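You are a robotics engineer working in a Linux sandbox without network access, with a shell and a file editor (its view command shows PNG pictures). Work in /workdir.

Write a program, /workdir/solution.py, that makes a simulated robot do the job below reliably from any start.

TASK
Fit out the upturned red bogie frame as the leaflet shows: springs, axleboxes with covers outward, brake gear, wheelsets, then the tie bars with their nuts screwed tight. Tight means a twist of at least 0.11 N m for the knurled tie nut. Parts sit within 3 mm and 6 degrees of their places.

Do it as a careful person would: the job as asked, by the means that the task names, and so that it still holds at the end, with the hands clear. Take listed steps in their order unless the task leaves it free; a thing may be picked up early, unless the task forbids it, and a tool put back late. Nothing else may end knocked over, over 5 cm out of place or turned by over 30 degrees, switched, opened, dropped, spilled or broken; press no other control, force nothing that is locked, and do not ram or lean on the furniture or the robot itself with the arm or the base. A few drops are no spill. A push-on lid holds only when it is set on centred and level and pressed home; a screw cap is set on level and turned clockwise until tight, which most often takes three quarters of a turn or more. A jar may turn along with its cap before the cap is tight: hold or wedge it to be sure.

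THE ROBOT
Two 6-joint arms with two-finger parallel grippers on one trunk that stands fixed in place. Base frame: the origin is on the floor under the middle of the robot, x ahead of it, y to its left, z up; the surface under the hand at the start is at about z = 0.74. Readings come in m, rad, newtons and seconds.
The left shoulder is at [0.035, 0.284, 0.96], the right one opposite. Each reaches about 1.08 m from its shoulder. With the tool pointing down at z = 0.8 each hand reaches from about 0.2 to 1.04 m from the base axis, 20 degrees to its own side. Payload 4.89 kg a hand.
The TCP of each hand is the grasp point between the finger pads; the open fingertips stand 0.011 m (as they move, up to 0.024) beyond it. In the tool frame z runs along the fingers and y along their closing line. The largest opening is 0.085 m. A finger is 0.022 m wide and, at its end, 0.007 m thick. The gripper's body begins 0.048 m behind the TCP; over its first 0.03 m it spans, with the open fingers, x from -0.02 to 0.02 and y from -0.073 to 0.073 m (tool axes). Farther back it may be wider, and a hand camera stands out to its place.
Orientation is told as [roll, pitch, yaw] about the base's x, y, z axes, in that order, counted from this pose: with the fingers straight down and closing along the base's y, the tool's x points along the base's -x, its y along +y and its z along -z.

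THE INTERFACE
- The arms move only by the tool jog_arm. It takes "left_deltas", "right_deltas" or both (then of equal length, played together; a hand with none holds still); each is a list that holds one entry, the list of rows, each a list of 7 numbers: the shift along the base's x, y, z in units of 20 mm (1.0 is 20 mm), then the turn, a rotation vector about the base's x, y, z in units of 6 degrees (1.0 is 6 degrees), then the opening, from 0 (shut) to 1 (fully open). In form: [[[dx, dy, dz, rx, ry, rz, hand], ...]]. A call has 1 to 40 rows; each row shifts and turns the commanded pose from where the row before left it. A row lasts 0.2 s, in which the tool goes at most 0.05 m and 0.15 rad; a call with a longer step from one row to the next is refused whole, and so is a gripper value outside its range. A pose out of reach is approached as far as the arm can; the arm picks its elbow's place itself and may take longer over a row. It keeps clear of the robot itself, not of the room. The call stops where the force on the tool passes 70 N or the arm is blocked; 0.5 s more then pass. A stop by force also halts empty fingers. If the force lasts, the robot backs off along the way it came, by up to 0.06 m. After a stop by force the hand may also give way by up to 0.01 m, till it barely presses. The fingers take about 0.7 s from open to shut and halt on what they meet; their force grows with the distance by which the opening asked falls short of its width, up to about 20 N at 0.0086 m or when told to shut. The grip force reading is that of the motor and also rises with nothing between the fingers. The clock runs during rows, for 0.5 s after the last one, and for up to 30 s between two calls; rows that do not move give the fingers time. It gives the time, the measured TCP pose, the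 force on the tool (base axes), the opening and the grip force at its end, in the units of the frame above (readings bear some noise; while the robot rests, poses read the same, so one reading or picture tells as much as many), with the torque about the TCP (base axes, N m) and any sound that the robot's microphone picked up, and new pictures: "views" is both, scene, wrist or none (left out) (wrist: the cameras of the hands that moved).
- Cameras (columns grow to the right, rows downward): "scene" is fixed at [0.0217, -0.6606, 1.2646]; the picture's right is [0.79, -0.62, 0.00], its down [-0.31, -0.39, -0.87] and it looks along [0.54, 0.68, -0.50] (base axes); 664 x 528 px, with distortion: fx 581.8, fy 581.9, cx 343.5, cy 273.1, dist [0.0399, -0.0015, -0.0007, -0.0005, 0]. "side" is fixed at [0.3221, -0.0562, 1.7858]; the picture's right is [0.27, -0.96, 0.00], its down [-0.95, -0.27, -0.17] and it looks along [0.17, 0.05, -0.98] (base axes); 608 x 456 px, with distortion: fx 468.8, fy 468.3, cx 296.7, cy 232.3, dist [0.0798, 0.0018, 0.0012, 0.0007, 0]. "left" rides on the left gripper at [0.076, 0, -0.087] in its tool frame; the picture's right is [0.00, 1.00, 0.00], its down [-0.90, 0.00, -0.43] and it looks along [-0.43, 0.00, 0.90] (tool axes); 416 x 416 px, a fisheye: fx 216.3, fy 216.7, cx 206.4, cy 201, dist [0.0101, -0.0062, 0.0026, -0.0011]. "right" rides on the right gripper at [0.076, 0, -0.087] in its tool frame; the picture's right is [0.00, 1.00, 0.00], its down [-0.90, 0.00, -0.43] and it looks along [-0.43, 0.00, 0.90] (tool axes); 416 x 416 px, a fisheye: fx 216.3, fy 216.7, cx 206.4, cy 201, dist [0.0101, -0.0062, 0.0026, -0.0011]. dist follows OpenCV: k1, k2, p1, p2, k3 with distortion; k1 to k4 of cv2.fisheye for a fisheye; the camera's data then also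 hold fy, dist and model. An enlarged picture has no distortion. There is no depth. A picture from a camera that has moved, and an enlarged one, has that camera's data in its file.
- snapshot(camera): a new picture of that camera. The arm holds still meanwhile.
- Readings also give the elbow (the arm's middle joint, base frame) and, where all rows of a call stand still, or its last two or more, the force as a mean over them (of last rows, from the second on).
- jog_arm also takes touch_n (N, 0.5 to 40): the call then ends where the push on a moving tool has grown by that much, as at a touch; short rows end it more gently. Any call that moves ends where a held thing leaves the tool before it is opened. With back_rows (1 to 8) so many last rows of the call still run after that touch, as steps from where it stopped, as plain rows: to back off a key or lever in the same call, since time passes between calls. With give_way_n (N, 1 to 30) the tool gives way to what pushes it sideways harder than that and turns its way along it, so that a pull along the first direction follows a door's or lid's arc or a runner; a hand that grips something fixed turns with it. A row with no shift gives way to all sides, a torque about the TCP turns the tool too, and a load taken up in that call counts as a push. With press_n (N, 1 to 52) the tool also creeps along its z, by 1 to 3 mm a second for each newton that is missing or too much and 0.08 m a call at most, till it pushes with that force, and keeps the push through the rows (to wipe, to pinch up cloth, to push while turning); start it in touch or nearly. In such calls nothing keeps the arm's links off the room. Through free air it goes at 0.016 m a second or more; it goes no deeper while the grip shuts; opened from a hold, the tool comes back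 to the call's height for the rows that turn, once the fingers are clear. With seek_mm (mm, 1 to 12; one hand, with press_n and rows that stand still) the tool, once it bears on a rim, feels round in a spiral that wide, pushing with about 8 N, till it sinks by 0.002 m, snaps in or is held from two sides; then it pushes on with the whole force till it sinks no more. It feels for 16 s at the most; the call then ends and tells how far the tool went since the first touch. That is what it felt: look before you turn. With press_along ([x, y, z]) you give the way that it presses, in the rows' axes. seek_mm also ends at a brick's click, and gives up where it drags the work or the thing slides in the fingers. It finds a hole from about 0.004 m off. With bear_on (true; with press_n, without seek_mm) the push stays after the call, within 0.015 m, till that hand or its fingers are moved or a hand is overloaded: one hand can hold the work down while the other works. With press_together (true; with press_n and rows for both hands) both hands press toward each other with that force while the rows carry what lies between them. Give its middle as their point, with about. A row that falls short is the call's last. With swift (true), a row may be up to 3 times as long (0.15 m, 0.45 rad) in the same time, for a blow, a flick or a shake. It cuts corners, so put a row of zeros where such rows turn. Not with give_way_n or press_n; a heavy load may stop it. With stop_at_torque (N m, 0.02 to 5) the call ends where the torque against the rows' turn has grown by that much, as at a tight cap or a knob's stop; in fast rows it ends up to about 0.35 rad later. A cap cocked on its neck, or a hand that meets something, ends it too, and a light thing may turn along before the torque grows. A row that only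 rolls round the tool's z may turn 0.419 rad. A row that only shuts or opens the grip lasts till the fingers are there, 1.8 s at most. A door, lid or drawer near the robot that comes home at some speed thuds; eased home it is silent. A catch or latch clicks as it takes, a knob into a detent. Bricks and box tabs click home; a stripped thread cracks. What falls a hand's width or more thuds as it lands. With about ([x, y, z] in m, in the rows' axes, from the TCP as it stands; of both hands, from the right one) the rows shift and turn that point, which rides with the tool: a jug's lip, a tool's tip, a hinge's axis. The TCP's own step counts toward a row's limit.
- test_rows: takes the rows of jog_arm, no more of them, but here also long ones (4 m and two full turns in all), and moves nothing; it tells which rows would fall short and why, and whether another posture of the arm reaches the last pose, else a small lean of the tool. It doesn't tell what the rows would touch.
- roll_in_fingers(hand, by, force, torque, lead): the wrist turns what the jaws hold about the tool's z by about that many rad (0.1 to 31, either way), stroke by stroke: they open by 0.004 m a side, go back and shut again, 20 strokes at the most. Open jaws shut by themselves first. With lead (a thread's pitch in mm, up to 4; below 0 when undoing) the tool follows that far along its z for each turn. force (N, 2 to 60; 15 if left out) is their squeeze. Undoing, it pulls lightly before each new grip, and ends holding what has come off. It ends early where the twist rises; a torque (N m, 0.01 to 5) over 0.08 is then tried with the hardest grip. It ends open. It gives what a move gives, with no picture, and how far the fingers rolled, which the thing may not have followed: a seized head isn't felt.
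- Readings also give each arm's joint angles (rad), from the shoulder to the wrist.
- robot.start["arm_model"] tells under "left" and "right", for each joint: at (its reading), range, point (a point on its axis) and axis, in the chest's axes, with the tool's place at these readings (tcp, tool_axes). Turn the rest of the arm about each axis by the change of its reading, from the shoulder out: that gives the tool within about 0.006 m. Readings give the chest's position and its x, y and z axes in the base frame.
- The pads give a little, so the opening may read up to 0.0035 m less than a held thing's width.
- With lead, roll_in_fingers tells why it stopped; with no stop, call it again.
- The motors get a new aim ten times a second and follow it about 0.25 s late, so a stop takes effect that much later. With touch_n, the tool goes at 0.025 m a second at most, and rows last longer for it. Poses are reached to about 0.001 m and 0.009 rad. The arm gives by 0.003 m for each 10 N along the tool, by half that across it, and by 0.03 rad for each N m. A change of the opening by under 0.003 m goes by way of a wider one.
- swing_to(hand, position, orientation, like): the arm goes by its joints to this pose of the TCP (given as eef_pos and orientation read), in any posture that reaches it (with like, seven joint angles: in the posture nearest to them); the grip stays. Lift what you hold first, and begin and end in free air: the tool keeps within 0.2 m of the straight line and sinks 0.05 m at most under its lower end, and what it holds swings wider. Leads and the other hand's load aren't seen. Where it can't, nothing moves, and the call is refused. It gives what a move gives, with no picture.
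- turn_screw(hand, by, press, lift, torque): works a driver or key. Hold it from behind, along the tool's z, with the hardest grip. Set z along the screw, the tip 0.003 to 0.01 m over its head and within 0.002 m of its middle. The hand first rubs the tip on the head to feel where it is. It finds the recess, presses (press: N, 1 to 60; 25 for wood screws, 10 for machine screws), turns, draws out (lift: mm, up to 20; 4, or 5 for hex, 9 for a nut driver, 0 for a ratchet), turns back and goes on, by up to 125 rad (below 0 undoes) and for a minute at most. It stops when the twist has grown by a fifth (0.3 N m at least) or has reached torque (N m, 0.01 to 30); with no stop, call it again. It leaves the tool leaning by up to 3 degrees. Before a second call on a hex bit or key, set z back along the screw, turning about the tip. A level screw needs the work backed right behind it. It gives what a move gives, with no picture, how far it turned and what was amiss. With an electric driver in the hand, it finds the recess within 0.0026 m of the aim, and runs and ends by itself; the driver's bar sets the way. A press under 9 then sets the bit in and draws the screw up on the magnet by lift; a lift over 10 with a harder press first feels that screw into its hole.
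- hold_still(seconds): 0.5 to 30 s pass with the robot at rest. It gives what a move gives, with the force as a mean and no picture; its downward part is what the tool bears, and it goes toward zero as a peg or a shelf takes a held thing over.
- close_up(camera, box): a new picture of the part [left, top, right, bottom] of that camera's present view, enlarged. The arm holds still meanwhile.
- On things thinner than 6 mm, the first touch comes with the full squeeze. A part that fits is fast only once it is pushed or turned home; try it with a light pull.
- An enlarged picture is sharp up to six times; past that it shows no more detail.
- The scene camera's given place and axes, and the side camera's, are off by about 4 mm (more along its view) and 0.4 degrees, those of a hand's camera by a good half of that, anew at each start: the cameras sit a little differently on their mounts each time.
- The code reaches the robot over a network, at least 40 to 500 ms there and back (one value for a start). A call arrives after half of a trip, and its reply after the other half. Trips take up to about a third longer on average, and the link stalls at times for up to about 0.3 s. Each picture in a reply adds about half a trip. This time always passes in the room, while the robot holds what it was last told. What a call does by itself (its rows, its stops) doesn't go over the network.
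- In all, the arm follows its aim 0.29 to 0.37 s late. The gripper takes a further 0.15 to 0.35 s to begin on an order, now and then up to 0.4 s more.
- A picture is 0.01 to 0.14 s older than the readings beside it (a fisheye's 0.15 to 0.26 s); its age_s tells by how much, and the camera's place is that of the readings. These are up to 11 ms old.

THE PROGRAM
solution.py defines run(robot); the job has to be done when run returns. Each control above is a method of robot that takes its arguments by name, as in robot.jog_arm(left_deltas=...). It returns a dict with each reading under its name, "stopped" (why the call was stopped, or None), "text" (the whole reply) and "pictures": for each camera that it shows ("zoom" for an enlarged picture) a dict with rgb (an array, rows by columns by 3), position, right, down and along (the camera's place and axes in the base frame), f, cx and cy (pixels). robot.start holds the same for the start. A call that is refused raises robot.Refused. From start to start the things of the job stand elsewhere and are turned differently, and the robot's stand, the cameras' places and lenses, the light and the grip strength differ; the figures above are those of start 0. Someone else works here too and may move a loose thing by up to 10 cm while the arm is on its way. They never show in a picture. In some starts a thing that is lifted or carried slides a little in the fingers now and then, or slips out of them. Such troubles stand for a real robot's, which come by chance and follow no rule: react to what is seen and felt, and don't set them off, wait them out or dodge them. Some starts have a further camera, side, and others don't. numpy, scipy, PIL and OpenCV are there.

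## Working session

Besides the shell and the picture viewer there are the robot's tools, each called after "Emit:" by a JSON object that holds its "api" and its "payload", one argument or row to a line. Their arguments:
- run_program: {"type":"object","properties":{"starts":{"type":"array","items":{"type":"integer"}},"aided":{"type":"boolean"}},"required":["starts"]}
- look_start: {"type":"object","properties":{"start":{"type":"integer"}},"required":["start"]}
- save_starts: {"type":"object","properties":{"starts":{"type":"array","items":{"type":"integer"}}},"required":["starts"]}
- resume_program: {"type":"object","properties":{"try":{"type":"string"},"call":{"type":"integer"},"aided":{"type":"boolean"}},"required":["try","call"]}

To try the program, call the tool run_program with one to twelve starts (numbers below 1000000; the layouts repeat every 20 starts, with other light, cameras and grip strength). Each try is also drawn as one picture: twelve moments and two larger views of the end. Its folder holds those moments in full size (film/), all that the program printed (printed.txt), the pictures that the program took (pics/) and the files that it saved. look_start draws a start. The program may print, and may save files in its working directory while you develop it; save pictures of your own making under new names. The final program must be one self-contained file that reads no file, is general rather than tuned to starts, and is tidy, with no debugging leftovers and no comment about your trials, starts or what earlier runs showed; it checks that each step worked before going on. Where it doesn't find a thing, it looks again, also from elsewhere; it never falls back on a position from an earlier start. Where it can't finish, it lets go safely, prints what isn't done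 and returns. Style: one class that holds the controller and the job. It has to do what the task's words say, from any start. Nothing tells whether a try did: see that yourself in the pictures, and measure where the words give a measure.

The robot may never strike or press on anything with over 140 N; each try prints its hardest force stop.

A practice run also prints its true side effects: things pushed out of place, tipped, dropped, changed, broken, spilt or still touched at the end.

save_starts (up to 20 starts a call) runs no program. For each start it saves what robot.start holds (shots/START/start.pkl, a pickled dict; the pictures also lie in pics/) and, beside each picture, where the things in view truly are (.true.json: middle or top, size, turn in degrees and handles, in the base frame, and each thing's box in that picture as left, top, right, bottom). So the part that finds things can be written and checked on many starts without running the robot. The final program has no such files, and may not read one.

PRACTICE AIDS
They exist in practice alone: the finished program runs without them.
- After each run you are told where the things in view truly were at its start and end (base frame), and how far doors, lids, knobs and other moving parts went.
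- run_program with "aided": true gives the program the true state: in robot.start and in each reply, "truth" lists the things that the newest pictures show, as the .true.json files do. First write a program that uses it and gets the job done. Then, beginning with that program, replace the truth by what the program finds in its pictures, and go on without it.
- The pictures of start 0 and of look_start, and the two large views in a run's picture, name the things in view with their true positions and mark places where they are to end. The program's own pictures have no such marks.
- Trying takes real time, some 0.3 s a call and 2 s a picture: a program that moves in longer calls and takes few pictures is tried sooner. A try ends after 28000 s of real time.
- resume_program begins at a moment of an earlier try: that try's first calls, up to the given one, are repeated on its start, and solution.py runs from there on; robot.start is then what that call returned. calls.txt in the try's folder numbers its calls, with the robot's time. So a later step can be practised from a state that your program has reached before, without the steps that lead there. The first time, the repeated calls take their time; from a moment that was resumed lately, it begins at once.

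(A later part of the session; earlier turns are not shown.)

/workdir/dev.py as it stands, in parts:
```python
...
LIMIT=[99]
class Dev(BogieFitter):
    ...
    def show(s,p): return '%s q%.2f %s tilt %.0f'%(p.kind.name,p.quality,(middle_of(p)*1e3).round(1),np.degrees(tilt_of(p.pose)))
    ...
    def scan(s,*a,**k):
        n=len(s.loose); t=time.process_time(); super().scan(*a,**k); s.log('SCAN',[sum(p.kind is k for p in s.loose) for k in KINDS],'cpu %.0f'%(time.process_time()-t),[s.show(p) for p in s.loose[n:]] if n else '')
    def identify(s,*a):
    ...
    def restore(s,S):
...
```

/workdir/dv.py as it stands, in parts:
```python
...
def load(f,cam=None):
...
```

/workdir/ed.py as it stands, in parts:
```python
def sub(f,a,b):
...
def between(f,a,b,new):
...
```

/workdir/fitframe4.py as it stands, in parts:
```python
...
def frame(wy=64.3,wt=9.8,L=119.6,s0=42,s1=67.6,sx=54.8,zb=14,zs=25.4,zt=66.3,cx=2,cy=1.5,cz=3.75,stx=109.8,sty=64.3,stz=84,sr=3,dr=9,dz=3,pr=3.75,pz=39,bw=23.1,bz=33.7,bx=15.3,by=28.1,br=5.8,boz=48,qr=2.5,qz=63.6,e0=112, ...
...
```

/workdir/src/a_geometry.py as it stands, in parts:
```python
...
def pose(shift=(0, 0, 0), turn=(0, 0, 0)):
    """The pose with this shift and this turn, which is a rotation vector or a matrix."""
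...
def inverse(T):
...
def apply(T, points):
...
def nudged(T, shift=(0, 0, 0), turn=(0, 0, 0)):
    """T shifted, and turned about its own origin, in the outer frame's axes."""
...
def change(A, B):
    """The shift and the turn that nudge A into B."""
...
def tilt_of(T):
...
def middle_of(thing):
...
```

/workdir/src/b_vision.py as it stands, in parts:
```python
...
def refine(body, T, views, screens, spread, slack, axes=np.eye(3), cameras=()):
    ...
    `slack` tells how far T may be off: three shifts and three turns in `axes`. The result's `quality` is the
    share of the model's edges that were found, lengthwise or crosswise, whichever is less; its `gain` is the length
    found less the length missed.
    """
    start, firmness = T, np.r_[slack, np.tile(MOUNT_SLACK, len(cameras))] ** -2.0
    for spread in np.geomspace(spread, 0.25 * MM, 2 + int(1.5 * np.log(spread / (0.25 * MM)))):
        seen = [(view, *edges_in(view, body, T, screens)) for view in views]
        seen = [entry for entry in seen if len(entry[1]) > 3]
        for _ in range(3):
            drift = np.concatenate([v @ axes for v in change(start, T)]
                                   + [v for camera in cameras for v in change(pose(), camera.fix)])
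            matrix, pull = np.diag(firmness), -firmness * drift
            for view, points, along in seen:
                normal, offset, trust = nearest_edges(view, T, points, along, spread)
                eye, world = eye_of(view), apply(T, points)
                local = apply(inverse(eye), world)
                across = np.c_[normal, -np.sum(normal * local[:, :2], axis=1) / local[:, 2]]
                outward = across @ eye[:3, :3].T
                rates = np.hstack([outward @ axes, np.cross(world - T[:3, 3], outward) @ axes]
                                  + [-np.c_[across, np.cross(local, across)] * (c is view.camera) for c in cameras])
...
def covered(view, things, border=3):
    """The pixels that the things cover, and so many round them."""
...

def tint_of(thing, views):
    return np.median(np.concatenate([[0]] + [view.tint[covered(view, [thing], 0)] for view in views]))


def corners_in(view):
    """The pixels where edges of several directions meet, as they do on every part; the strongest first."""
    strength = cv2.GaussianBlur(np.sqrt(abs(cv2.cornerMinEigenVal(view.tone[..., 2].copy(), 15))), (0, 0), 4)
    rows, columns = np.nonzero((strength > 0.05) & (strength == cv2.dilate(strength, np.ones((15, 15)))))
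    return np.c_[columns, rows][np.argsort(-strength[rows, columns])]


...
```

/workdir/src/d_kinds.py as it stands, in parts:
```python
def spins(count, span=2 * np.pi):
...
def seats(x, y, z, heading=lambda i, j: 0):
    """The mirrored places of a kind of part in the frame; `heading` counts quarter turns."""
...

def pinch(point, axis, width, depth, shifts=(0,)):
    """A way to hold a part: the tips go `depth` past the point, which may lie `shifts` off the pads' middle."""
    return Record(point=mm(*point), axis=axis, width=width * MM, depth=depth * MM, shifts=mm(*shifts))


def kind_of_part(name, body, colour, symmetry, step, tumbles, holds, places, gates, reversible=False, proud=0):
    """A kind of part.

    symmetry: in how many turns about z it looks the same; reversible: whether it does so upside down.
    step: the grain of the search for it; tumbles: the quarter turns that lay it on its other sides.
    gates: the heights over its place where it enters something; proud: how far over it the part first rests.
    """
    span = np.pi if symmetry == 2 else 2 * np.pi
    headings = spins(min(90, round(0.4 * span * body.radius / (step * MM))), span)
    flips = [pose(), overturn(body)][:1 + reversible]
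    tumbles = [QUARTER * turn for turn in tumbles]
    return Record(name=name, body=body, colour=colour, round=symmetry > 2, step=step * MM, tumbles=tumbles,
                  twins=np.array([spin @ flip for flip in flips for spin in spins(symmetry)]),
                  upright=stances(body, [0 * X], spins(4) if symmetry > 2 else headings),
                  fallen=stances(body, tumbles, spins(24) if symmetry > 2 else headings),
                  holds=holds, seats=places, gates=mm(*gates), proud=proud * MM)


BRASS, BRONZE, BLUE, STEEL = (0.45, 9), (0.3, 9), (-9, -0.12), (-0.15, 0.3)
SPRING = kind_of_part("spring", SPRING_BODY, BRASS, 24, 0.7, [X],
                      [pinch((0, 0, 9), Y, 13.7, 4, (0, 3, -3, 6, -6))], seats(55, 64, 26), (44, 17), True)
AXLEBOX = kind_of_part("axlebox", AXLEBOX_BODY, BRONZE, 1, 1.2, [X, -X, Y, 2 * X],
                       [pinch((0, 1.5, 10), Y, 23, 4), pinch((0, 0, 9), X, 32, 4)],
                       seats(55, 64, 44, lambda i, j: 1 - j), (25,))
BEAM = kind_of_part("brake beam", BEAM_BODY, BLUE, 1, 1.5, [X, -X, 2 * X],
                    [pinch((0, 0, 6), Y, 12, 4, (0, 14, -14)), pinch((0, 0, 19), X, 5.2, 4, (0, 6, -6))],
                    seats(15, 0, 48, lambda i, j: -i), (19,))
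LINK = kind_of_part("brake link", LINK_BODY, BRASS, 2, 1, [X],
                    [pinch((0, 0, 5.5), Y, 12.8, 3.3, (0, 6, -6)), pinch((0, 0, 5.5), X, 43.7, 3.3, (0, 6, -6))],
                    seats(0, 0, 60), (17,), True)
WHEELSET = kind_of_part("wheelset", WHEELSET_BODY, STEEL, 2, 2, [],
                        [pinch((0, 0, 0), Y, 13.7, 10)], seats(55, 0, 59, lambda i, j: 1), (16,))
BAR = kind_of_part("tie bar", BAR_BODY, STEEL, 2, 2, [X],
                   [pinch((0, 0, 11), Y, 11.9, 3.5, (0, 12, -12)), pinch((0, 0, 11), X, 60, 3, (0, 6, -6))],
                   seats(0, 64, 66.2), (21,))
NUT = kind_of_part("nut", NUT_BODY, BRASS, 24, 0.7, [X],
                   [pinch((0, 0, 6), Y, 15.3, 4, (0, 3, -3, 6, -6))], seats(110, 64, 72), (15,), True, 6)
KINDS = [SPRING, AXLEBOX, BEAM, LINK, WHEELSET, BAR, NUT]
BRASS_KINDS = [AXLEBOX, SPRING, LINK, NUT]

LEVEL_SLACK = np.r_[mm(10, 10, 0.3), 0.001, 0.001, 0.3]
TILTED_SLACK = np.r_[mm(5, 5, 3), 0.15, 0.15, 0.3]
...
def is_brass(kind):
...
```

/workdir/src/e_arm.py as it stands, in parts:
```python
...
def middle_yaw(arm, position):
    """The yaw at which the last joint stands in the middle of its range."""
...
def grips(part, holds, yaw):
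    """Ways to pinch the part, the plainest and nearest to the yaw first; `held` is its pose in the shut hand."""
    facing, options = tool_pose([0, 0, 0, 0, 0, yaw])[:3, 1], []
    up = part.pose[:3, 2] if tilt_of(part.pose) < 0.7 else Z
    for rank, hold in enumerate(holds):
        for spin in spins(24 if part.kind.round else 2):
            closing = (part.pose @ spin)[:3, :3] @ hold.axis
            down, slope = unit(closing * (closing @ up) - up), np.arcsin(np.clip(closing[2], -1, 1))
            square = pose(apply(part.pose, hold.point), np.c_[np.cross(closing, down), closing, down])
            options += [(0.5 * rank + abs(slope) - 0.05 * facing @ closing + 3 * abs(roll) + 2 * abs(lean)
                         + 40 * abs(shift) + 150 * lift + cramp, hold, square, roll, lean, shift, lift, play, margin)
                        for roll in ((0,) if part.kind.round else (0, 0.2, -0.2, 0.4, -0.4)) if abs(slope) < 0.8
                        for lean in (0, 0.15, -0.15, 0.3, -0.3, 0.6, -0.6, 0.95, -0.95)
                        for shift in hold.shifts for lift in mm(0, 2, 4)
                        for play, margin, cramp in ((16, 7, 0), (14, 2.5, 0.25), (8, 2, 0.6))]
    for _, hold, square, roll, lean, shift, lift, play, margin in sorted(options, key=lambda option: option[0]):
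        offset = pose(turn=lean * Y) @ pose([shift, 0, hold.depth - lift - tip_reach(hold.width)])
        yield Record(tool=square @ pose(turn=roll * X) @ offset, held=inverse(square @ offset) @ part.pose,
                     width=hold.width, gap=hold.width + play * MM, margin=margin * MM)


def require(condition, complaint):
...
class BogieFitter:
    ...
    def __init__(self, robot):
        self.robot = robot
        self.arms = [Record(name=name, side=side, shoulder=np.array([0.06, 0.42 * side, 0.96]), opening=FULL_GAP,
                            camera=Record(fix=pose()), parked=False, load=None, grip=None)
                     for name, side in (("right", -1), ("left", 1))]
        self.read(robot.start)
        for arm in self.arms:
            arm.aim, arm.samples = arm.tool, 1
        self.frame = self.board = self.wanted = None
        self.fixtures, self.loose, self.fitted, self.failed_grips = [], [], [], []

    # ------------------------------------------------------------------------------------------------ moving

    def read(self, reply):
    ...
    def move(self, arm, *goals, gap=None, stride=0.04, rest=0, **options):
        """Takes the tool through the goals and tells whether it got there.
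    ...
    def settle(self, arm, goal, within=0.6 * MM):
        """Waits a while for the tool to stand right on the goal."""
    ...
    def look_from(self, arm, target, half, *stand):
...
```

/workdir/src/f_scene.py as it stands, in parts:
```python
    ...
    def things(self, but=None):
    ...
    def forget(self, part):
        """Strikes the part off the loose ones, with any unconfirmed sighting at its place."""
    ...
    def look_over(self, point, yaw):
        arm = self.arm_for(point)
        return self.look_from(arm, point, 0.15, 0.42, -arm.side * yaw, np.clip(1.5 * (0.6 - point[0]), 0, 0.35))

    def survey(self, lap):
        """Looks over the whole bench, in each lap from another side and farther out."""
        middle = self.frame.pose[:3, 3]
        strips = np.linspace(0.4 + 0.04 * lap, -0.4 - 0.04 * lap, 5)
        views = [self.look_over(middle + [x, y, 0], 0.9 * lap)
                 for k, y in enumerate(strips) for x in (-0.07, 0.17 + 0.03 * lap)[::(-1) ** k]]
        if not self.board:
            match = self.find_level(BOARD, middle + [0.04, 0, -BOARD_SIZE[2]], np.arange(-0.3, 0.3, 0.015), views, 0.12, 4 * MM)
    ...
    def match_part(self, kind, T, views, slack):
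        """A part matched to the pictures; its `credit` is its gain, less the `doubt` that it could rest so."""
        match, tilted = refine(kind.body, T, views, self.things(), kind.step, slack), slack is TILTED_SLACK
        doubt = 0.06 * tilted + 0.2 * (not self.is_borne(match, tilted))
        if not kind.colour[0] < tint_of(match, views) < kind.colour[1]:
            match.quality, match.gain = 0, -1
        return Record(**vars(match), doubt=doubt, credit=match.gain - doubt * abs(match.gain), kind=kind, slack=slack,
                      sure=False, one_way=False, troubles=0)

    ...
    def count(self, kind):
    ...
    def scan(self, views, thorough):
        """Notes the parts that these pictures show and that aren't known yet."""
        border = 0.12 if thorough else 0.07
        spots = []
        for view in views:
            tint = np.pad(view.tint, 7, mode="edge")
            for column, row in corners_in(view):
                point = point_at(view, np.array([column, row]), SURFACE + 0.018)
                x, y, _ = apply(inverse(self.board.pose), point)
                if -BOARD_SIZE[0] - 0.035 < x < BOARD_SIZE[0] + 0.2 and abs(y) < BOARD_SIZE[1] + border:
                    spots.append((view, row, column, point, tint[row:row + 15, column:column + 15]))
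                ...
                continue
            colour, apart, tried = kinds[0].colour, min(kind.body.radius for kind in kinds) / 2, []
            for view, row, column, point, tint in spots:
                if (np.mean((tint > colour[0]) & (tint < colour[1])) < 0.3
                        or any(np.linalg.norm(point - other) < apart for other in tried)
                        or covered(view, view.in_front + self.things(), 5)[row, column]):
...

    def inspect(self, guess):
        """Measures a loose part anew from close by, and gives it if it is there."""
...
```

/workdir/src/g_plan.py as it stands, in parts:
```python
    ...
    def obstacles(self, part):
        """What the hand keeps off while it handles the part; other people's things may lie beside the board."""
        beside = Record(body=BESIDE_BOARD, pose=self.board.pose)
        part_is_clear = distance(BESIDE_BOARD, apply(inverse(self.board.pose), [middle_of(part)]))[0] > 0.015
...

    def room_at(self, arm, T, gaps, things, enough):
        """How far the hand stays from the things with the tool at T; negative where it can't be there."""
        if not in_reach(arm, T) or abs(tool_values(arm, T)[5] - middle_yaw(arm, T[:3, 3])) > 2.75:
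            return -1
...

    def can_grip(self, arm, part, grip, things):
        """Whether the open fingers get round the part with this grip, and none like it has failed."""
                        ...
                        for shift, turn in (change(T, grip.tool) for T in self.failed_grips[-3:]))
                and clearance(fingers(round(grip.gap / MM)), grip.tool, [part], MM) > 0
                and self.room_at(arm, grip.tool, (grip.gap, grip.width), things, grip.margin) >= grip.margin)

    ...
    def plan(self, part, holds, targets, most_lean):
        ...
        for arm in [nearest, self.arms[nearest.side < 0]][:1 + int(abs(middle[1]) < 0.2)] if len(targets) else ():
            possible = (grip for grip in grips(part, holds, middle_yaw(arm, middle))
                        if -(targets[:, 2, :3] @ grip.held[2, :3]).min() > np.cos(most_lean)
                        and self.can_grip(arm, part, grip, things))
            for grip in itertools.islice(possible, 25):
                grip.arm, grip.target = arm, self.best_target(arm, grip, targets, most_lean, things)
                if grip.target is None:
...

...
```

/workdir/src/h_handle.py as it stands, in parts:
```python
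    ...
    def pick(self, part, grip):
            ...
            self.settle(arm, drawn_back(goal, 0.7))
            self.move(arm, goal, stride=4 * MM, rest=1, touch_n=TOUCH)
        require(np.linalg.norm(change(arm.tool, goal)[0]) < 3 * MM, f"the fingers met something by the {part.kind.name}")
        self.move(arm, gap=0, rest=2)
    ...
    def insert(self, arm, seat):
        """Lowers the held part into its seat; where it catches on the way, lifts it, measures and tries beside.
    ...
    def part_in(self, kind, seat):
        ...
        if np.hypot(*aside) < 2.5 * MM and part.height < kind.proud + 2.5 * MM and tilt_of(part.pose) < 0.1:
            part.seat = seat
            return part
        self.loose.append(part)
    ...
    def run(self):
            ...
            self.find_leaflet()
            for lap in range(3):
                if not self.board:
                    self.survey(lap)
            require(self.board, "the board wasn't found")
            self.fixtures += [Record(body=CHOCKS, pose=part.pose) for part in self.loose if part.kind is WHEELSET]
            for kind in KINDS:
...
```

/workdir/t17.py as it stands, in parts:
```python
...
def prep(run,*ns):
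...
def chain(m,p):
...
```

```bash
cd /workdir && grep "SEAT tie bar" runs/013_start70/log.txt; grep -h "SEAT.*True" runs/013_*/log.txt runs/012_*/log.txt | awk '{for(i=1;i<=NF;i++) if($i=="tilt") print $3,$4,$(i+1)}' | sort -k3 -n -r | head -5; cat ed.py; cat t18.py; cat t17.py
```

```text
1107.8 SEAT tie bar True q0.53 [1.3 0.3 1.9] tilt 0.8 cpu 116
1160.0 SEAT tie bar True q0.49 [-0.1 -0.5  0.9] tilt 1.0 cpu 118
tie bar 2.6
tie bar 2.4
tie bar 2.3
tie bar 2.3
tie bar 2.2
def sub(f,a,b):
    f=f if '.' in f else __import__('glob').glob('/workdir/src/%s_*.py'%f)[0]
    s=open(f).read(); assert s.count(a)==1,(f,a,s.count(a)); open(f,'w').write(s.replace(a,b))
def between(f,a,b,new):
    f=f if '.' in f else __import__('glob').glob('/workdir/src/%s_*.py'%f)[0]
    s=open(f).read(); i=s.index(a); j=s.index(b,i) if b else len(s); open(f,'w').write(s[:i]+new+s[j:])
# regression of scan / inspect / part_in / frame quality on a run's pictures
from show import *
import collections
for run in sys.argv[1:]:
    F=sorted(glob.glob(f'runs/{run}/v*.pkl')); V=[load(f) for f in F if 'survey' in f][:10]; first=load([f for f in F if 'inspect' in f][0]); m=offl(first); m.log=lambda *a:0; old=m.loose; m.loose=[]; m.fixtures=m.fixtures[:1]; m.scan(V,False)
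    o=run[9:]+' scan %s'%[sum(p.kind is k for p in m.loose) for k in KINDS]+' minq '+' '.join('%.0f'%(100*min([p.quality for p in m.loose if p.kind is k]+[9])) for k in KINDS); Q=collections.defaultdict(list); P=collections.defaultdict(list); SQ=[]
    I=[f for f in F if 'inspect' in f]
    for a,b in zip(I[::2],I[1::2]):
        V=[load(a),load(b)]; m=offl(V[0]); m.log=lambda *a:0; m.look_round=lambda *a:V; g=min(m.loose,key=lambda p:np.linalg.norm(middle_of(p)-V[0].raw['target'])); p=m.inspect(g)
        Q[p.kind.name[-4:] if p else 'none'].append(p.quality if p else 0)
    I=[f for f in F if 'part_in' in f]
    for a,b in zip(I[::2],I[1::2]):
        V=[load(a),load(b)]; m=offl(V[0]); out=[]; m.log=lambda *a:out.append(a); m.look_round=lambda *a:V; m.find_frame=lambda *a:0; k,seat=[(k,s) for k in KINDS for s in k.seats][len(m.fitted)]; p=m.part_in(k,seat)
        P[k.name[-4:] if p else 'none'].append(float(out[-1][3][1:])); SQ.append(float(out[0][2][1:]))
    print(o,'| insp',' '.join('%s %.0f'%(k,100*min(v)) for k,v in Q.items()),len(Q['none']),'| seat',' '.join('%s %.0f'%(k,100*(max if k=='none' else min)(v)) for k,v in P.items()),'| stands',min(SQ),flush=True)
from show import *
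def prep(run,*ns):
    V=[get(run,n) for n in ns]; m=offl(V[0]); m.look_round=lambda *a:V; m.loose=[p for p in m.loose if p.kind is not BAR or tilt_of(p.pose)<.3 and m.count(BAR)<9]; m.wanted=None
    def pick(part,grip): print('   PICK',part.kind.name); grip.arm.load=part; m.forget(part)
    def set_down(arm,T): p=arm.load; p.pose=nudged(T,-DROP*Z); m.loose.append(p); print('   DOWN',(middle_of(p)*1e3).round(),p.pose[:3,2].round(2)); m.lastp=p
    m.pick=pick; m.set_down=set_down; old=m.log; m.log=lambda *a:0 if a[0]==' plan' and a[2] is None and float(a[3][4:])<2 else old(*[str(x).replace('array','').replace('  ',' ') for x in a]); return m,V
def chain(m,p):
    seat=p.kind.seats[sum(f.kind is p.kind for f in m.fitted)]
    for _ in range(4):
        if m.plan(p,p.kind.holds[:1],m.frame.pose@seat@twins_of(p),.35): return print('   OK')
        m.relocate(p,seat)
if __name__=='__main__':
  for run,*ns in [('012_start49',35,36),('012_start50',76,77),('012_start50',106,107),('012_start46',185,186),('012_start53',176,177)]:
    print(run,ns); m,V=prep(run,*ns); g=min(m.loose,key=lambda p:np.linalg.norm(middle_of(p)-V[0].raw['target'])); chain(m,m.inspect(g))
  m,V=prep('012_start53',183,184); p=m.part_in(NUT,NUT.seats[2]); p.pose=p.pose@overturn(p.body); p.one_way=True; m.relocate(p,NUT.seats[2]); chain(m,p)
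```

```bash
cd /workdir && for r in 012_start43 013_start66 013_start64 013_start61; do echo == $r; grep -v " pic \|look_from\|>s " runs/$r/log.txt | grep -B3 -A7 "slipped out" | grep "mv . pick\|insert>t\|set_down\|!!\|SCAN" | sed 's/  */ /g; s/e \[[^]]*\]//; s/STOP.*//' | cut -c1-150; done
```

```text
== 012_start43
 612.8 mv l pick Tru [-0. -0.01 1.34] e [ 0.3 -0.4 0.4] 0.006 gap 12.0 [-0.1, 0.1, -0.2] 
 614.9 mv l insert>t Fals [ 0. -0. 1.13] e [156. 227. 25.9] 1.135 gap 0.0 [1.2, 1.5, -2.1] 
 614.9 !! Trying again: the brake beam slipped out.
 627.5 SCAN [0, 0, 1, 1, 3, 2, 3] cpu 3 ['brake beam q0.54 [636.6 381.4 761.7] tilt 0']
 638.5 SCAN [0, 0, 1, 1, 3, 3, 3] cpu 11 ['tie bar q0.26 [673. 376.2 756.1] tilt 90']
 937.5 mv l pick Tru [-0. -0. -1.57] e [-0.6 -0.4 0.6] 0.002 gap 12.2 [0.2, 0.1, 0.4] 
 939.8 mv l insert>t Fals [-0. -0.01 -1.57] e [166. 1.2 25.3] 0.007 gap 0.0 [-1.5, -0.1, 0.8] 
 939.8 !! Trying again: the tie bar slipped out.
 952.9 SCAN [0, 0, 0, 0, 0, 2, 3] cpu 2 ['tie bar q0.71 [639. 98.9 757.2] tilt 0']
 963.5 SCAN [0, 0, 0, 0, 0, 2, 3] cpu 0 []
2041.4 mv r pick Tru [ 0. 0.15 -0.03] e [-0. -0.6 -0.2] 0.001 gap 14.8 [-0.5, 0.6, -1.1] 
2043.7 mv r insert>t Fals [-0. 0.15 -0.02] e [ -55.1 -354.7 27. ] 0.023 gap 0.3 [-0.1, -0.3, -0.3] 
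2043.7 !! Trying again: the nut slipped out.
2056.2 SCAN [0, 1, 0, 2, 0, 9, 1] cpu 3 ['nut q0.85 [ 381.3 -209.5 754.8] tilt 0', 'tie bar q0.37 [ 303.9 -110.7 746.5] tilt 90']
2069.1 SCAN [0, 1, 0, 2, 0, 10, 1] cpu 8 ['tie bar q0.48 [ 338.6 -178.6 742.3] tilt 88']
== 013_start66
 256.4 mv l pick Tru [-0. -0. -0.04] e [ 0.1 0. -0.1] 0.002 gap 13.8 [-0.8, -0.2, -0.8] 
 259.4 mv l insert>t Fals [ 0. 0. -0.9] e [-89.5 -8. 27.6] 0.674 gap 0.2 [0.4, 0.3, -0.4] 
 259.4 !! Trying again: the spring slipped out.
 271.5 SCAN [2, 4, 2, 1, 2, 2, 4] cpu 1 ['spring q0.63 [452.5 -7.8 758.4] tilt 0']
 280.8 SCAN [2, 4, 2, 1, 2, 2, 4] cpu 0 []
1577.3 mv r pick Tru [-0. -0. 0.12] e [ 0.1 -0. 0.1] 0.003 gap 14.9 [1.5, 0.2, 0.1] 
1581.0 mv r set_down>t Fals [-0. -0. 1.42] e [-17.8 -0.2 106. ] 0.147 gap 0.0 [-0.8, -0.9, 0.1] 
1581.0 !! Trying again: the nut slipped out.
1593.7 SCAN [0, 0, 0, 0, 0, 0, 2] cpu 1 ['nut q0.79 [ 569.7 -200.4 754.5] tilt 0']
1603.1 SCAN [0, 0, 0, 0, 0, 0, 2] cpu 0 []
== 013_start64
 160.6 mv r pick Tru [-0. 0. 0.02] e [ 0.1 0.1 -0.3] 0.001 gap 13.3 [-0.6, -0.1, -0.5] 
 163.7 mv r insert>t Fals [ 0. -0. 0.77] e [ -97.2 -152.5 29.3] 0.802 gap 0.1 [-1.8, -0.1, -0.5] 
 163.7 !! Trying again: the spring slipped out.
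 176.9 SCAN [4, 5, 2, 1, 2, 2, 4] cpu 1 ['spring q0.36 [ 526.3 -261.1 755.7] tilt 90']
 187.2 SCAN [4, 5, 2, 1, 2, 2, 4] cpu 3 []
== 013_start61
 960.5 mv l pick Tru [ 0. 0.23 -1.42] e [-0.7 -0.1 0.3] 0.005 gap 12.2 [1.3, 0.3, 1.3] 
 962.6 mv l insert>t Fals [-0.04 0.13 -1.44] e [214.2 -91.1 20.9] 0.133 gap 0.0 [1.3, -0.1, -1.8] 
 962.6 !! Trying again: the tie bar slipped out.
 975.0 SCAN [0, 0, 0, 0, 0, 1, 4] cpu 4 ['tie bar q0.40 [810.8 -16. 746.7] tilt 90']
 986.4 SCAN [0, 0, 0, 0, 0, 1, 4] cpu 0 []
```

```bash
cd /workdir && cat > /tmp/e.py <<'E'
import sys; sys.path.insert(0,'/workdir')
from ed import *
between('b','def tint_of(','def corners_in','''def share_within(values, bounds):
    return np.sum((values > bounds[0]) & (values < bounds[1])) / max(values.size, 1)


''')
sub('f','''        """A part matched to the pictures; its `credit` is its gain, less the `doubt` that it could rest so."""
''','''        """A part matched to the pictures; its `credit` is its gain, less the `doubt` that it could rest so.

        Glare may wash a part's colour out, so a very good match of the shape counts without the colour too.
        """
''')
sub('f','''        if not kind.colour[0] < tint_of(match, views) < kind.colour[1]:
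            match.quality, match.gain = 0, -1
''','''        if all(share_within(view.tint[covered(view, [match], 0)], kind.colour) < 0.5 for view in views):
            match.quality, match.gain = (match.quality - 0.22, match.gain) if match.quality > 0.55 else (0, -1)
''')
sub('f','''            colour, apart, tried = kinds[0].colour, min(kind.body.radius for kind in kinds) / 2, []
''','''            apart, tried = min(kind.body.radius for kind in kinds) / 2, []
''')
sub('f','''                if (np.mean((tint > colour[0]) & (tint < colour[1])) < 0.3
''','''                if (not is_brass(kinds[0]) and share_within(tint, kinds[0].colour) < 0.3
''')
sub('f','''        return self.look_from(arm, point, 0.15, 0.42, -arm.side * yaw, np.clip(1.5 * (0.6 - point[0]), 0, 0.35))

    def survey(self, lap):
        """Looks over the whole bench, in each lap from another side and farther out."""
        middle = self.frame.pose[:3, 3]
        strips = np.linspace(0.4 + 0.04 * lap, -0.4 - 0.04 * lap, 5)
        views = [self.look_over(middle + [x, y, 0], 0.9 * lap)
                 for k, y in enumerate(strips) for x in (-0.07, 0.17 + 0.03 * lap)[::(-1) ** k]]
''','''        pitch = np.clip(1.5 * (0.6 - point[0]), 0, 0.35) * max(0, np.cos(yaw))
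        return self.look_from(arm, point, 0.15, 0.42, -arm.side * yaw, pitch)

    def survey(self):
        """Looks over the whole bench, in each lap from another side."""
        middle, lap = self.frame.pose[:3, 3], next(self.laps)
        yaw, wider = (0, 0.9, 1.8, -0.9, -1.8)[lap % 5], 0.04 * (lap % 3)
        views = [self.look_over(middle + [x, y, 0], yaw)
                 for k, y in enumerate(np.linspace(0.4 + wider, -0.4 - wider, 5))
                 for x in (-0.07, 0.17 + 0.75 * wider)[::(-1) ** k]]
''')
sub('f','''            self.survey(lap)

''','''            self.survey()

''')
sub('h','''            for lap in range(3):
                if not self.board:
                    self.survey(lap)
''','''            for _ in range(3):
                if not self.board:
                    self.survey()
''')
sub('e','''        self.fixtures, self.loose, self.fitted, self.failed_grips = [], [], [], []
''','''        self.fixtures, self.loose, self.fitted, self.failed_grips = [], [], [], []
        self.laps = itertools.count()
''')
between('g','        beside = Record(body=BESIDE_BOARD','\n    def room_at','''        y = apply(inverse(self.board.pose), middle_of(part))[1]
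        outward = np.sign(y) * max(0, abs(y) + 0.047 - abs(BESIDE_BOARD.corners[:, 1]).min())
        return [*self.things(but=part), Record(body=BESIDE_BOARD, pose=self.board.pose @ pose(outward * Y))]
''')
sub('g','grip.tool, [part], MM) > 0','grip.tool, [part], 2 * MM) > 1.5 * MM')
sub('g','''            possible = (grip for grip in grips(part, holds, middle_yaw(arm, middle))
                        if -(targets[:, 2, :3] @ grip.held[2, :3]).min() > np.cos(most_lean)
                        and self.can_grip(arm, part, grip, things))
            for grip in itertools.islice(possible, 25):
''','''            tried = []
            possible = (grip for grip in grips(part, holds, middle_yaw(arm, middle))
                        if -(targets[:, 2, :3] @ grip.held[2, :3]).min() > np.cos(most_lean)
                        and tried.count(grip.style) < 3 and self.can_grip(arm, part, grip, things))
            for grip in itertools.islice(possible, 25):
                tried.append(grip.style)
''')
sub('e','''        for spin in spins(24 if part.kind.round else 2):
            closing = (part.pose @ spin)[:3, :3] @ hold.axis
''','''        axes = [spin[:3, :3] @ hold.axis for spin in spins(12 if part.kind.round and hold.axis is not Z else 1, np.pi)]
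        for closing in np.r_[axes, np.negative(axes)] @ part.pose[:3, :3].T:
''')
sub('e','''                     width=hold.width, gap=hold.width + play * MM, margin=margin * MM)''','''                     width=hold.width, gap=hold.width + play * MM, margin=margin * MM,
                     style=(hold.width, roll, lean, shift, lift))''')
sub('h','''            part.seat = seat
            return part''','''            part.seat, part.pose = seat, place.pose
            return part''')
sub('h','''            self.move(arm, goal, stride=4 * MM, rest=1, touch_n=TOUCH)
        require(np.linalg.norm(change(arm.tool, goal)[0]) < 3 * MM''','''            if self.move(arm, goal, stride=4 * MM, rest=1, touch_n=TOUCH):
                self.settle(arm, goal, 1.5 * MM)
        require(np.linalg.norm(change(arm.tool, goal)[0]) < 3 * MM''')
between('d','SPRING = kind_of_part','KINDS = [SPRING','''SPRING = kind_of_part("spring", SPRING_BODY, BRASS, 24, 0.7, [X],
                      [pinch((0, 0, 9), Y, 13.7, 4, 3, 6), pinch((0, 0, 9), Z, 17.5, 4)],
                      seats(55, 64, 26), (44, 17), reversible=True)
AXLEBOX = kind_of_part("axlebox", AXLEBOX_BODY, BRONZE, 1, 1.2, [X, -X, Y, 2 * X],
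                       [pinch((0, 1.5, 10), Y, 23, 4), pinch((0, 0, 9), X, 32, 4), pinch((0, 1.5, 10), Z, 19.8, 4)],
                       seats(55, 64, 44, lambda i, j: 1 - j), (25,))
BEAM = kind_of_part("brake beam", BEAM_BODY, BLUE, 1, 1.5, [X, -X, 2 * X],
                    [pinch((0, 0, 6), Y, 12, 4, 14), pinch((0, 0, 19), X, 5.2, 4, 6, 9),
                     pinch((16, 0, 6), Z, 12, 4, 32)],
                    seats(15, 0, 48, lambda i, j: -i), (19,))
LINK = kind_of_part("brake link", LINK_BODY, BRASS, 2, 1, [X],
                    [pinch((0, 0, 5.5), axis, width, 3.3, 6) for axis, width in ((Y, 12.8), (X, 43.7), (Z, 10.8))],
                    seats(0, 0, 60), (17,), reversible=True)
WHEELSET = kind_of_part("wheelset", WHEELSET_BODY, STEEL, 2, 2, [],
                        [pinch((0, 0, 0), Y, 13.7, 10)], seats(55, 0, 59, lambda i, j: 1), (16,))
BAR = kind_of_part("tie bar", BAR_BODY, STEEL, 2, 2, [1.07 * X, 2 * X],
                   [pinch((0, 0, 11), Y, 11.9, 3.5, 12), pinch((0, 0, 11), X, 60, 3, 9), pinch((0, 0, 8), Z, 15.8, 4)],
                   seats(0, 64, 66.2), (21,))
NUT = kind_of_part("nut", NUT_BODY, BRASS, 24, 0.7, [X],
                   [pinch((0, 0, 6), Y, 15.3, 4, 3, 6), pinch((0, 0, 6), Z, 11.9, 4)],
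                   seats(110, 64, 72), (15,), reversible=True, proud=6)
''')
between('d','def pinch(','def kind_of_part','''def pinch(point, axis, width, depth, *shifts):
    """A way to hold a part: the tips go `depth` past the point, which may lie `shifts` off the pads' middle."""
    return Record(point=mm(*point), axis=axis, width=width * MM, depth=depth * MM,
                  shifts=np.r_[0, mm(*shifts), -mm(*shifts)])


''')
E
python /tmp/e.py && python lint.py && cat > t22.py <<'E'
from t17 import *
for run,*ns in [('013_start73',71,72),('013_start72',74,75),('013_start61',135,136),('013_start61',142,143),('013_start61',145,146),('013_start61',149,150),('013_start70',164,165)]:
    print(run,ns); m,V=prep(run,*ns); g=min(m.loose,key=lambda p:np.linalg.norm(middle_of(p)-V[0].raw['target'])); chain(m,m.inspect(g))
E
python t22.py | cut -c1-190; python t17.py | grep -v ident | cut -c1-190
```

```text
012_start49 [35, 36]
   0.0  plan spring None cpu 8.4
   0.0  plan spring None cpu 11.0
   0.0  plan spring None cpu 2.6
   0.0  plan spring None cpu 2.8
   0.0  plan spring None cpu 2.7
   0.0  plan spring None cpu 2.8
   0.0  plan spring None cpu 3.0
   0.0  plan spring None cpu 3.2
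   0.0  plan spring None cpu 12.3
   0.0  plan spring ('right', ([0. , 0. , 0.07]), ([-0. , -0. , 1.45]), ([-6. , 0. , 20.3]), 'gap 22 margin 2.0') cpu 5.1
   OK
012_start50 [76, 77]
   0.0  plan axlebox ('right', ([-0.14, 0.06, 1.15]), ([ 0.15, 0. , -1.57]), ([ 0.6, 0. , 23.5]), 'gap 46 margin 2.5') cpu 0.2
   0.0  plan axlebox ('right', ([-0.6 , -0. , -1.57]), ([ 0.48, 0.84, -0.52]), ([ 1.9, -0. , 20.6]), 'gap 48 margin 7.0') cpu 0.1
   PICK axlebox
   DOWN [ 729. -360.  761.] [-0.  1. -0.]
   0.0  plan axlebox ('right', ([-0.6 , -0. , -1.57]), ([ 0.44, 0.87, -0.47]), ([ 1.9, -0. , 20.6]), 'gap 48 margin 7.0') cpu 0.1
   PICK axlebox
   DOWN [ 699. -330.  759.] [-0.  0.  1.]
   0.0  plan axlebox ('right', ([-0. , -0. , 1.1]), ([-0. , -0. , 1.6]), ([-0. , 0.5, 20.1]), 'gap 39 margin 7.0') cpu 0.1
   OK
012_start50 [106, 107]
   0.0  plan brake beam ('left', ([ 0.02, -0.15, 0.12]), ([-0.15, -0. , -1.57]), ([11.8, -0. , 17.1]), 'gap 21 margin 7.0') cpu 0.0
   0.0  plan brake beam ('left', ([ 0.95, 0. , -1.57]), ([-0.62, -0. , -1.57]), ([-0.5, 0. , 28. ]), 'gap 19 margin 2.5') cpu 0.3
   PICK brake beam
   DOWN [759. 150. 758.] [ 0. -1.  0.]
   0.0  plan brake beam ('left', ([ 0.95, 0. , -1.57]), ([-0.62, -0.02, -1.54]), ([-0.5, 0. , 28. ]), 'gap 19 margin 2.5') cpu 0.3
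   PICK brake beam
   DOWN [759. 150. 762.] [-0.  0.  1.]
   0.0  plan brake beam ('left', ([-0. , -0. , 0.03]), ([-0. , -0. , 0.03]), ([-0. , 2.2, 15.5]), 'gap 28 margin 7.0') cpu 0.1
   OK
012_start46 [185, 186]
   0.0  plan nut ('right', ([ 0.07, -0.6 , 0.12]), ([-0.05, 0.97, 0.05]), ([-0.1, -0. , 24.3]), 'gap 31 margin 7.0') cpu 1.4
   PICK nut
   DOWN [ 540. -289.  756.] [-0.  0.  1.]
   0.0  plan nut ('right', ([-0. , -0. , 0.05]), ([-0., -0., 0.]), ([-0. , 0. , 20.4]), 'gap 31 margin 7.0') cpu 0.1
   OK
012_start53 [176, 177]
   0.0  plan nut ('right', ([ 0.07, -0.6 , 0.12]), ([ 0.84, 0.48, -1.05]), ([ 5.9, 0. , 22.3]), 'gap 29 margin 2.5') cpu 1.3
   PICK nut
   DOWN [790. -99. 755.] [-0. -0.  1.]
   0.0  plan nut ('right', ([ 0. , -0. , 0.26]), ([ 0. , -0. , 0.21]), ([-0. , 0. , 20.4]), 'gap 31 margin 7.0') cpu 0.1
   OK
   0.0  stands True q0.56 [0. 0.2] 0.01
   0.0 SEAT nut True q0.80 [ 0.3 -0.1 0.1] tilt 0.5 cpu 103
   0.0  plan nut ('left', ([-0.18, -0.57, -0.31]), ([-0.96, -0. , 1.57]), ([ 5.9, -0. , 24.2]), 'gap 29 margin 2.5') cpu 11.0
   0.0  plan nut ('left', ([ 0.6 , 0. , -1.57]), ([-0.84, 0.48, -2.09]), ([-2.9, -0. , 22.3]), 'gap 31 margin 7.0') cpu 3.9
   PICK nut
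   DOWN [820. 171. 757.] [ 0. -1.  0.]
   0.0  plan nut ('left', ([ 0.6 , 0. , -1.57]), ([-0.84, 0.49, -2.1 ]), ([-2.9, -0. , 22.3]), 'gap 31 margin 7.0') cpu 1.7
   PICK nut
   DOWN [820. 171. 755.] [-0. -0.  1.]
   0.0  plan nut ('left', ([ 0. , -0. , -0.26]), ([ 0. , -0. , -0.31]), ([-0. , 0. , 20.4]), 'gap 31 margin 7.0') cpu 0.1
   OKTraceback (most recent call last):
  File "/tmp/e.py", line 44, in <module>
    sub('f','''            self.survey(lap)
    ~~~^^^^^^^^^^^^^^^^^^^^^^^^^^^^^^^^^^^^
    
    
    ''','''            self.survey()
    ^^^^^^^^^^^^^^^^^^^^^^^^^^^^^^^^
    
    
    ''')
    ^^^^
  File "/workdir/ed.py", line 3, in sub
    s=open(f).read(); assert s.count(a)==1,(f,a,s.count(a)); open(f,'w').write(s.replace(a,b))
                             ^^^^^^^^^^^^^
AssertionError: ('/workdir/src/f_scene.py', '            self.survey(lap)\n\n', 0)
python3.13: can't open file '/workdir/t22.py': [Errno 2] No such file or directory
```

```bash
cd /workdir && cp old/src_013/*.py src/ && python - <<'E'
s=open('/tmp/e.py').read()
s=s.replace("""sub('f','''            self.survey(lap)

''','''            self.survey()

''')""","""sub('f','            self.survey(lap)','            self.survey()')""")
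open('/tmp/e.py','w').write(s)
E
python /tmp/e.py && python lint.py; cat > t22.py <<'E'
from t17 import *
import re
cases=[('013_start73',71,72),('013_start72',74,75),('013_start61',135,136),('013_start61',142,143),('013_start61',145,146),('013_start61',149,150),('013_start70',164,165),('012_start50',76,77),('012_start50',106,107),('012_start46',185,186)]
for run,*ns in [cases[int(k)] for k in sys.argv[1:]] or cases:
    t=time.process_time(); m,V=prep(run,*ns); out=[]; last=[0]
    def log(*a):
        if a[0]==' ident': out[:]=[a[1]]
        elif a[2]: last[0]=re.sub(r'array|[() ]|(?<=\d)\.(?!\d)|-(?=0\.\D)','',str(a[2][1:]))
    m.log=log; m.pick=lambda p,g:(out.append(last[0]),setattr(g.arm,'load',p),m.forget(p))
    def sd(arm,T): p=arm.load; p.pose=nudged(T,-DROP*Z); m.loose.append(p); out.append('->%.0f'%np.degrees(tilt_of(T)))
    m.set_down=sd
    g=min(m.loose,key=lambda p:np.linalg.norm(middle_of(p)-V[0].raw['target']))
    try: chain(m,m.inspect(g)); out.append(last[0])
    except RuntimeError as e: out.append(str(e))
    print(run[9:],*out,'cpu %.0f'%(time.process_time()-t))
E
python t22.py | grep -v "^   OK"
```

```text
1283 lines; over 120: 19
73 axlebox q0.75 [ 558.5 -369.4  750.2] tilt 0 [0,0,-0.58],[0,0,-1.62],[0,-0.6,24.1],'gap37margin2.5' cpu 2
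72 axlebox q0.77 [ 741.1 -432.7  749.8] tilt 0 [0,0,-0.82],[0,0,1.57],[0,0.6,20.1],'gap37margin2.5' cpu 1Traceback (most recent call last):
  File "/workdir/t22.py", line 13, in <module>
    try: chain(m,m.inspect(g)); out.append(last[0])
         ~~~~~^^^^^^^^^^^^^^^^
  File "/workdir/t17.py", line 8, in chain
    seat=p.kind.seats[sum(f.kind is p.kind for f in m.fitted)]
         ^^^^^^
AttributeError: 'NoneType' object has no attribute 'kind'
```

```bash
cd /workdir && cat > t23.py <<'E'
from t17 import *
for ns in (135,136),(138,139),(142,143),(145,146),(149,150):
    m,V=prep('013_start61',*ns); m.log=lambda *a:0; g=min(m.loose,key=lambda p:np.linalg.norm(middle_of(p)-V[0].raw['target'])); R=[]; old=m.match_part
    m.match_part=lambda *a:(R.append(old(*a)),R[-1])[1]
    m.inspect(g); print(ns); seen=set()
    for r in sorted(R,key=lambda r:-r.credit):
        k=(round(np.degrees(tilt_of(r.pose))/3),round(middle_of(r)[0]*500))
        if k not in seen and len(seen)<4: seen.add(k); print('  ',m.show(r),'gain %.3f doubt %.2f'%(r.gain,r.doubt),[round(share_within(v.tint[covered(v,[r],0)],STEEL),2).item() for v in V])
E
python t23.py
```

```text
(135, 136)
   axlebox q0.00 [ 660.5 -159.   758.8] tilt 0 gain -1.000 doubt 0.00 [0.0, 0.0]
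   axlebox q0.00 [ 662.3 -159.   758.8] tilt 0 gain -1.000 doubt 0.00 [0.0, 0.0]
   axlebox q0.00 [ 658.7 -159.   758.8] tilt 0 gain -1.000 doubt 0.00 [0.0, 0.0]
   axlebox q0.00 [ 650.9 -168.7  758.8] tilt 0 gain -1.000 doubt 0.00 [0.0, 0.0]
(138, 139)
   axlebox q0.00 [ 660.5 -159.   758.8] tilt 0 gain -1.000 doubt 0.00 [0.0, 0.0]
   axlebox q0.00 [ 662.3 -159.   758.8] tilt 0 gain -1.000 doubt 0.00 [0.0, 0.0]
   axlebox q0.00 [ 658.7 -159.   758.8] tilt 0 gain -1.000 doubt 0.00 [0.0, 0.0]
   axlebox q0.00 [ 650.9 -168.7  758.8] tilt 0 gain -1.000 doubt 0.00 [0.0, 0.0]
(142, 143)
   axlebox q0.00 [ 660.5 -159.   758.8] tilt 0 gain -1.000 doubt 0.00 [0.0, 0.0]
   axlebox q0.00 [ 662.3 -159.   758.8] tilt 0 gain -1.000 doubt 0.00 [0.0, 0.0]
   axlebox q0.00 [ 658.7 -159.   758.8] tilt 0 gain -1.000 doubt 0.00 [0.0, 0.0]
   axlebox q0.00 [ 650.9 -168.7  758.8] tilt 0 gain -1.000 doubt 0.00 [0.0, 0.0]
(145, 146)
   nut q0.73 [ 671.9 -146.8  754.7] tilt 0 gain 0.043 doubt 0.00 [0.0, 0.0]
   nut q0.78 [ 669.1 -149.3  750.6] tilt 2 gain 0.046 doubt 0.26 [0.0, 0.0]
   brake link q0.49 [ 659.2 -154.8  754.3] tilt 0 gain 0.014 doubt 0.00 [0.03, 0.0]
   brake link q0.43 [ 662.3 -158.3  754.4] tilt 0 gain 0.011 doubt 0.00 [0.12, 0.0]
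(149, 150)
   axlebox q0.00 [ 660.5 -159.   758.8] tilt 0 gain -1.000 doubt 0.00 [0.0, 0.0]
   axlebox q0.00 [ 662.3 -159.   758.8] tilt 0 gain -1.000 doubt 0.00 [0.0, 0.0]
   axlebox q0.00 [ 658.7 -159.   758.8] tilt 0 gain -1.000 doubt 0.00 [0.0, 0.0]
   axlebox q0.00 [ 650.9 -168.7  758.8] tilt 0 gain -1.000 doubt 0.00 [0.0, 0.0]
```

```bash
cd /workdir && sed -i 's/ m.loose=\[p for p in m.loose if p.kind is not BAR or tilt_of(p.pose)<.3 and m.count(BAR)<9\];//' t17.py && (python t23.py > tmp/r2.txt &) ; python t22.py 2 3 4 5 6 7 8 9 | grep -v "^   OK"; cat tmp/r2.txt
```

```text
61 tie bar q0.44 [811.7 -15.1 748.5] tilt 86 [0.95,0,-1.57],[-0.73,0,-1.57],[-6.9,0,20.2],'gap74margin2.5' ->96 [0.95,0,-1.57],[-0.65,0.33,-2.03],[-6.9,0,20.2],'gap74margin2.5' ->0 [0,0,-0.46],[0,0,-1.46],[0,0,23.9],'gap28margin7.0' cpu 13
61 tie bar q0.51 [810.6 -16.1 746.6] tilt 96 [0.95,0,-1.57],[-0.73,0,-1.57],[-6.9,0,20.2],'gap76margin7.0' ->96 [0.95,0,-1.57],[-0.65,0.33,-2.03],[-6.9,0,20.2],'gap76margin7.0' ->0 [0,0,-0.46],[0,0,-1.46],[0,0,23.9],'gap28margin7.0' cpu 12
61 tie bar q0.43 [810.6 -15.7 745.9] tilt 96 [0.95,0,-1.57],[-0.73,0,-1.57],[-6.9,0,20.2],'gap74margin2.5' ->96 [0.95,0,-1.57],[-0.65,0.33,-2.03],[-6.9,0,20.2],'gap74margin2.5' ->0 [0,0,-0.46],[0,0,-1.46],[0,0,23.9],'gap28margin7.0' cpu 13
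61 tie bar q0.51 [810.9 -16.2 746.7] tilt 96 [0.95,0,-1.57],[-0.73,0,-1.57],[-6.9,0,20.2],'gap74margin2.5' ->96 [0.95,0,-1.57],[-0.65,0.33,-2.03],[-6.9,0,20.2],'gap74margin2.5' ->0 [0,0,-0.46],[0,0,-1.46],[0,0,23.9],'gap28margin7.0' cpu 13
70 nut q0.83 [ 699.2 -237.8  754.9] tilt 0 [0,0,0.01],[0,0,0.03],[0,0,20.4],'gap31margin7.0' cpu 1
50 axlebox q0.75 [ 775.8 -425.   751.5] tilt 90 [-0.3,-0.52,-0.52],[0.48,0.84,-0.52],[1.9,0,20.6],'gap48margin7.0' ->90 [-0.3,-0.52,-0.52],[0.44,0.87,-0.47],[1.9,0,20.6],'gap48margin7.0' ->0 [0,0,1.1],[0,0,1.6],[0,0.5,20.1],'gap39margin7.0' cpu 20
50 brake beam q0.56 [893.4  95.8 748.7] tilt 90 [0.95,0,-1.57],[-0.62,0,-1.57],[-0.5,0,28],'gap19margin2.5' ->90 [0.95,0,-1.57],[-0.62,-0.02,-1.54],[-0.5,0,28],'gap19margin2.5' ->0 [0,0,0.03],[0,0,0.03],[0,2.2,15.5],'gap28margin7.0' cpu 25
46 nut q0.76 [ 423.4 -305.5  748.5] tilt 90 [0.07,-0.6,0.12],[-0.05,0.97,0.05],[0.1,0,24.2],'gap23margin2.0' ->180 [0,0,0.05],[0,0,0],[0,0,20.2],'gap31margin7.0' cpu 3
(135, 136)
   tie bar q0.44 [811.7 -15.1 748.5] tilt 86 gain 0.672 doubt 0.26 [1.0, 1.0]
   tie bar q0.44 [810.7 -15.6 747.1] tilt 96 gain 0.484 doubt 0.00 [1.0, 1.0]
   tie bar q0.18 [811.  -15.4 748.6] tilt 24 gain 0.345 doubt 0.26 [1.0, 1.0]
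   tie bar q0.38 [811.9 -15.4 746.2] tilt 96 gain 0.235 doubt 0.00 [1.0, 1.0]
(138, 139)
   tie bar q0.48 [811.6 -14.8 748.7] tilt 86 gain 0.680 doubt 0.26 [1.0, 1.0]
   tie bar q0.47 [810.6 -15.6 747.1] tilt 96 gain 0.494 doubt 0.00 [1.0, 1.0]
   tie bar q0.23 [811.6 -15.7 748.5] tilt 18 gain 0.228 doubt 0.26 [1.0, 1.0]
   tie bar q0.19 [812.  -14.2 749.6] tilt 12 gain 0.225 doubt 0.26 [1.0, 1.0]
(142, 143)
   tie bar q0.51 [810.6 -16.1 746.6] tilt 96 gain 0.519 doubt 0.00 [1.0, 1.0]
   tie bar q0.51 [812.7 -16.2 749.8] tilt 74 gain 0.655 doubt 0.26 [1.0, 1.0]
   tie bar q0.48 [811.1 -15.9 744.4] tilt 96 gain 0.478 doubt 0.00 [1.0, 1.0]
   tie bar q0.47 [812.9 -15.8 745. ] tilt 83 gain 0.601 doubt 0.26 [1.0, 1.0]
(145, 146)
   tie bar q0.43 [810.6 -15.7 745.9] tilt 96 gain 0.458 doubt 0.00 [1.0, 1.0]
   tie bar q0.50 [810.6 -15.4 749. ] tilt 105 gain 0.577 doubt 0.26 [1.0, 1.0]
   tie bar q0.48 [812.5 -15.6 745.5] tilt 79 gain 0.530 doubt 0.26 [1.0, 1.0]
   tie bar q0.48 [812.5 -15.6 745.6] tilt 80 gain 0.529 doubt 0.26 [1.0, 1.0]
(149, 150)
   tie bar q0.51 [810.9 -16.2 746.7] tilt 96 gain 0.512 doubt 0.00 [1.0, 1.0]
   tie bar q0.46 [811.4 -16.  744.5] tilt 96 gain 0.470 doubt 0.00 [1.0, 1.0]
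   tie bar q0.22 [811.8 -16.2 745.8] tilt 31 gain 0.414 doubt 0.26 [1.0, 1.0]
   tie bar q0.23 [811.6 -15.9 747.6] tilt 22 gain 0.336 doubt 0.26 [1.0, 1.0]
```

```bash
cd /workdir && cat >> dev.py <<'E'
def resume(robot,run,n,count):
    m=Dev(robot); m.restore(pickle.load(open(glob.glob(f'/workdir/runs/{run}/v{n:03d}_*.pkl')[0],'rb'))['state']); next(m.laps)
    try:
        for k,s in [(k,s) for k in KINDS for s in k.seats][len(m.fitted):][:count]: m.fit(k,s)
        m.log('END',len(m.fitted)); print('fitted',len(m.fitted))
    except SystemExit: m.log('ABORT')
    except Exception: m.log(traceback.format_exc()); raise
E
cat > solution.py <<'E'
import sys; sys.path.insert(0,'/workdir')
import dev; dev.LIMIT[0]=5
def run(robot): dev.resume(robot,'013_start61',135,1)
E
grep -n " 99[0-9]\.[0-9]" runs/013_start61/calls.txt | cut -c1-90 | head; python lint.py
(OMP_NUM_THREADS=1 nohup python t18.py 013_start79 013_start61 013_start74 013_start66 013_start64 013_start70 013_start75 013_start76 013_start69 013_start71 012_start43 012_start50 > tmp/r1.txt 2>&1 &)
```

```text
592:592 993.5 s jog_arm
593:593 993.6 s close_up
594:594 998.1 s jog_arm
595:595 998.2 s close_up
1283 lines; over 120: 19
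```

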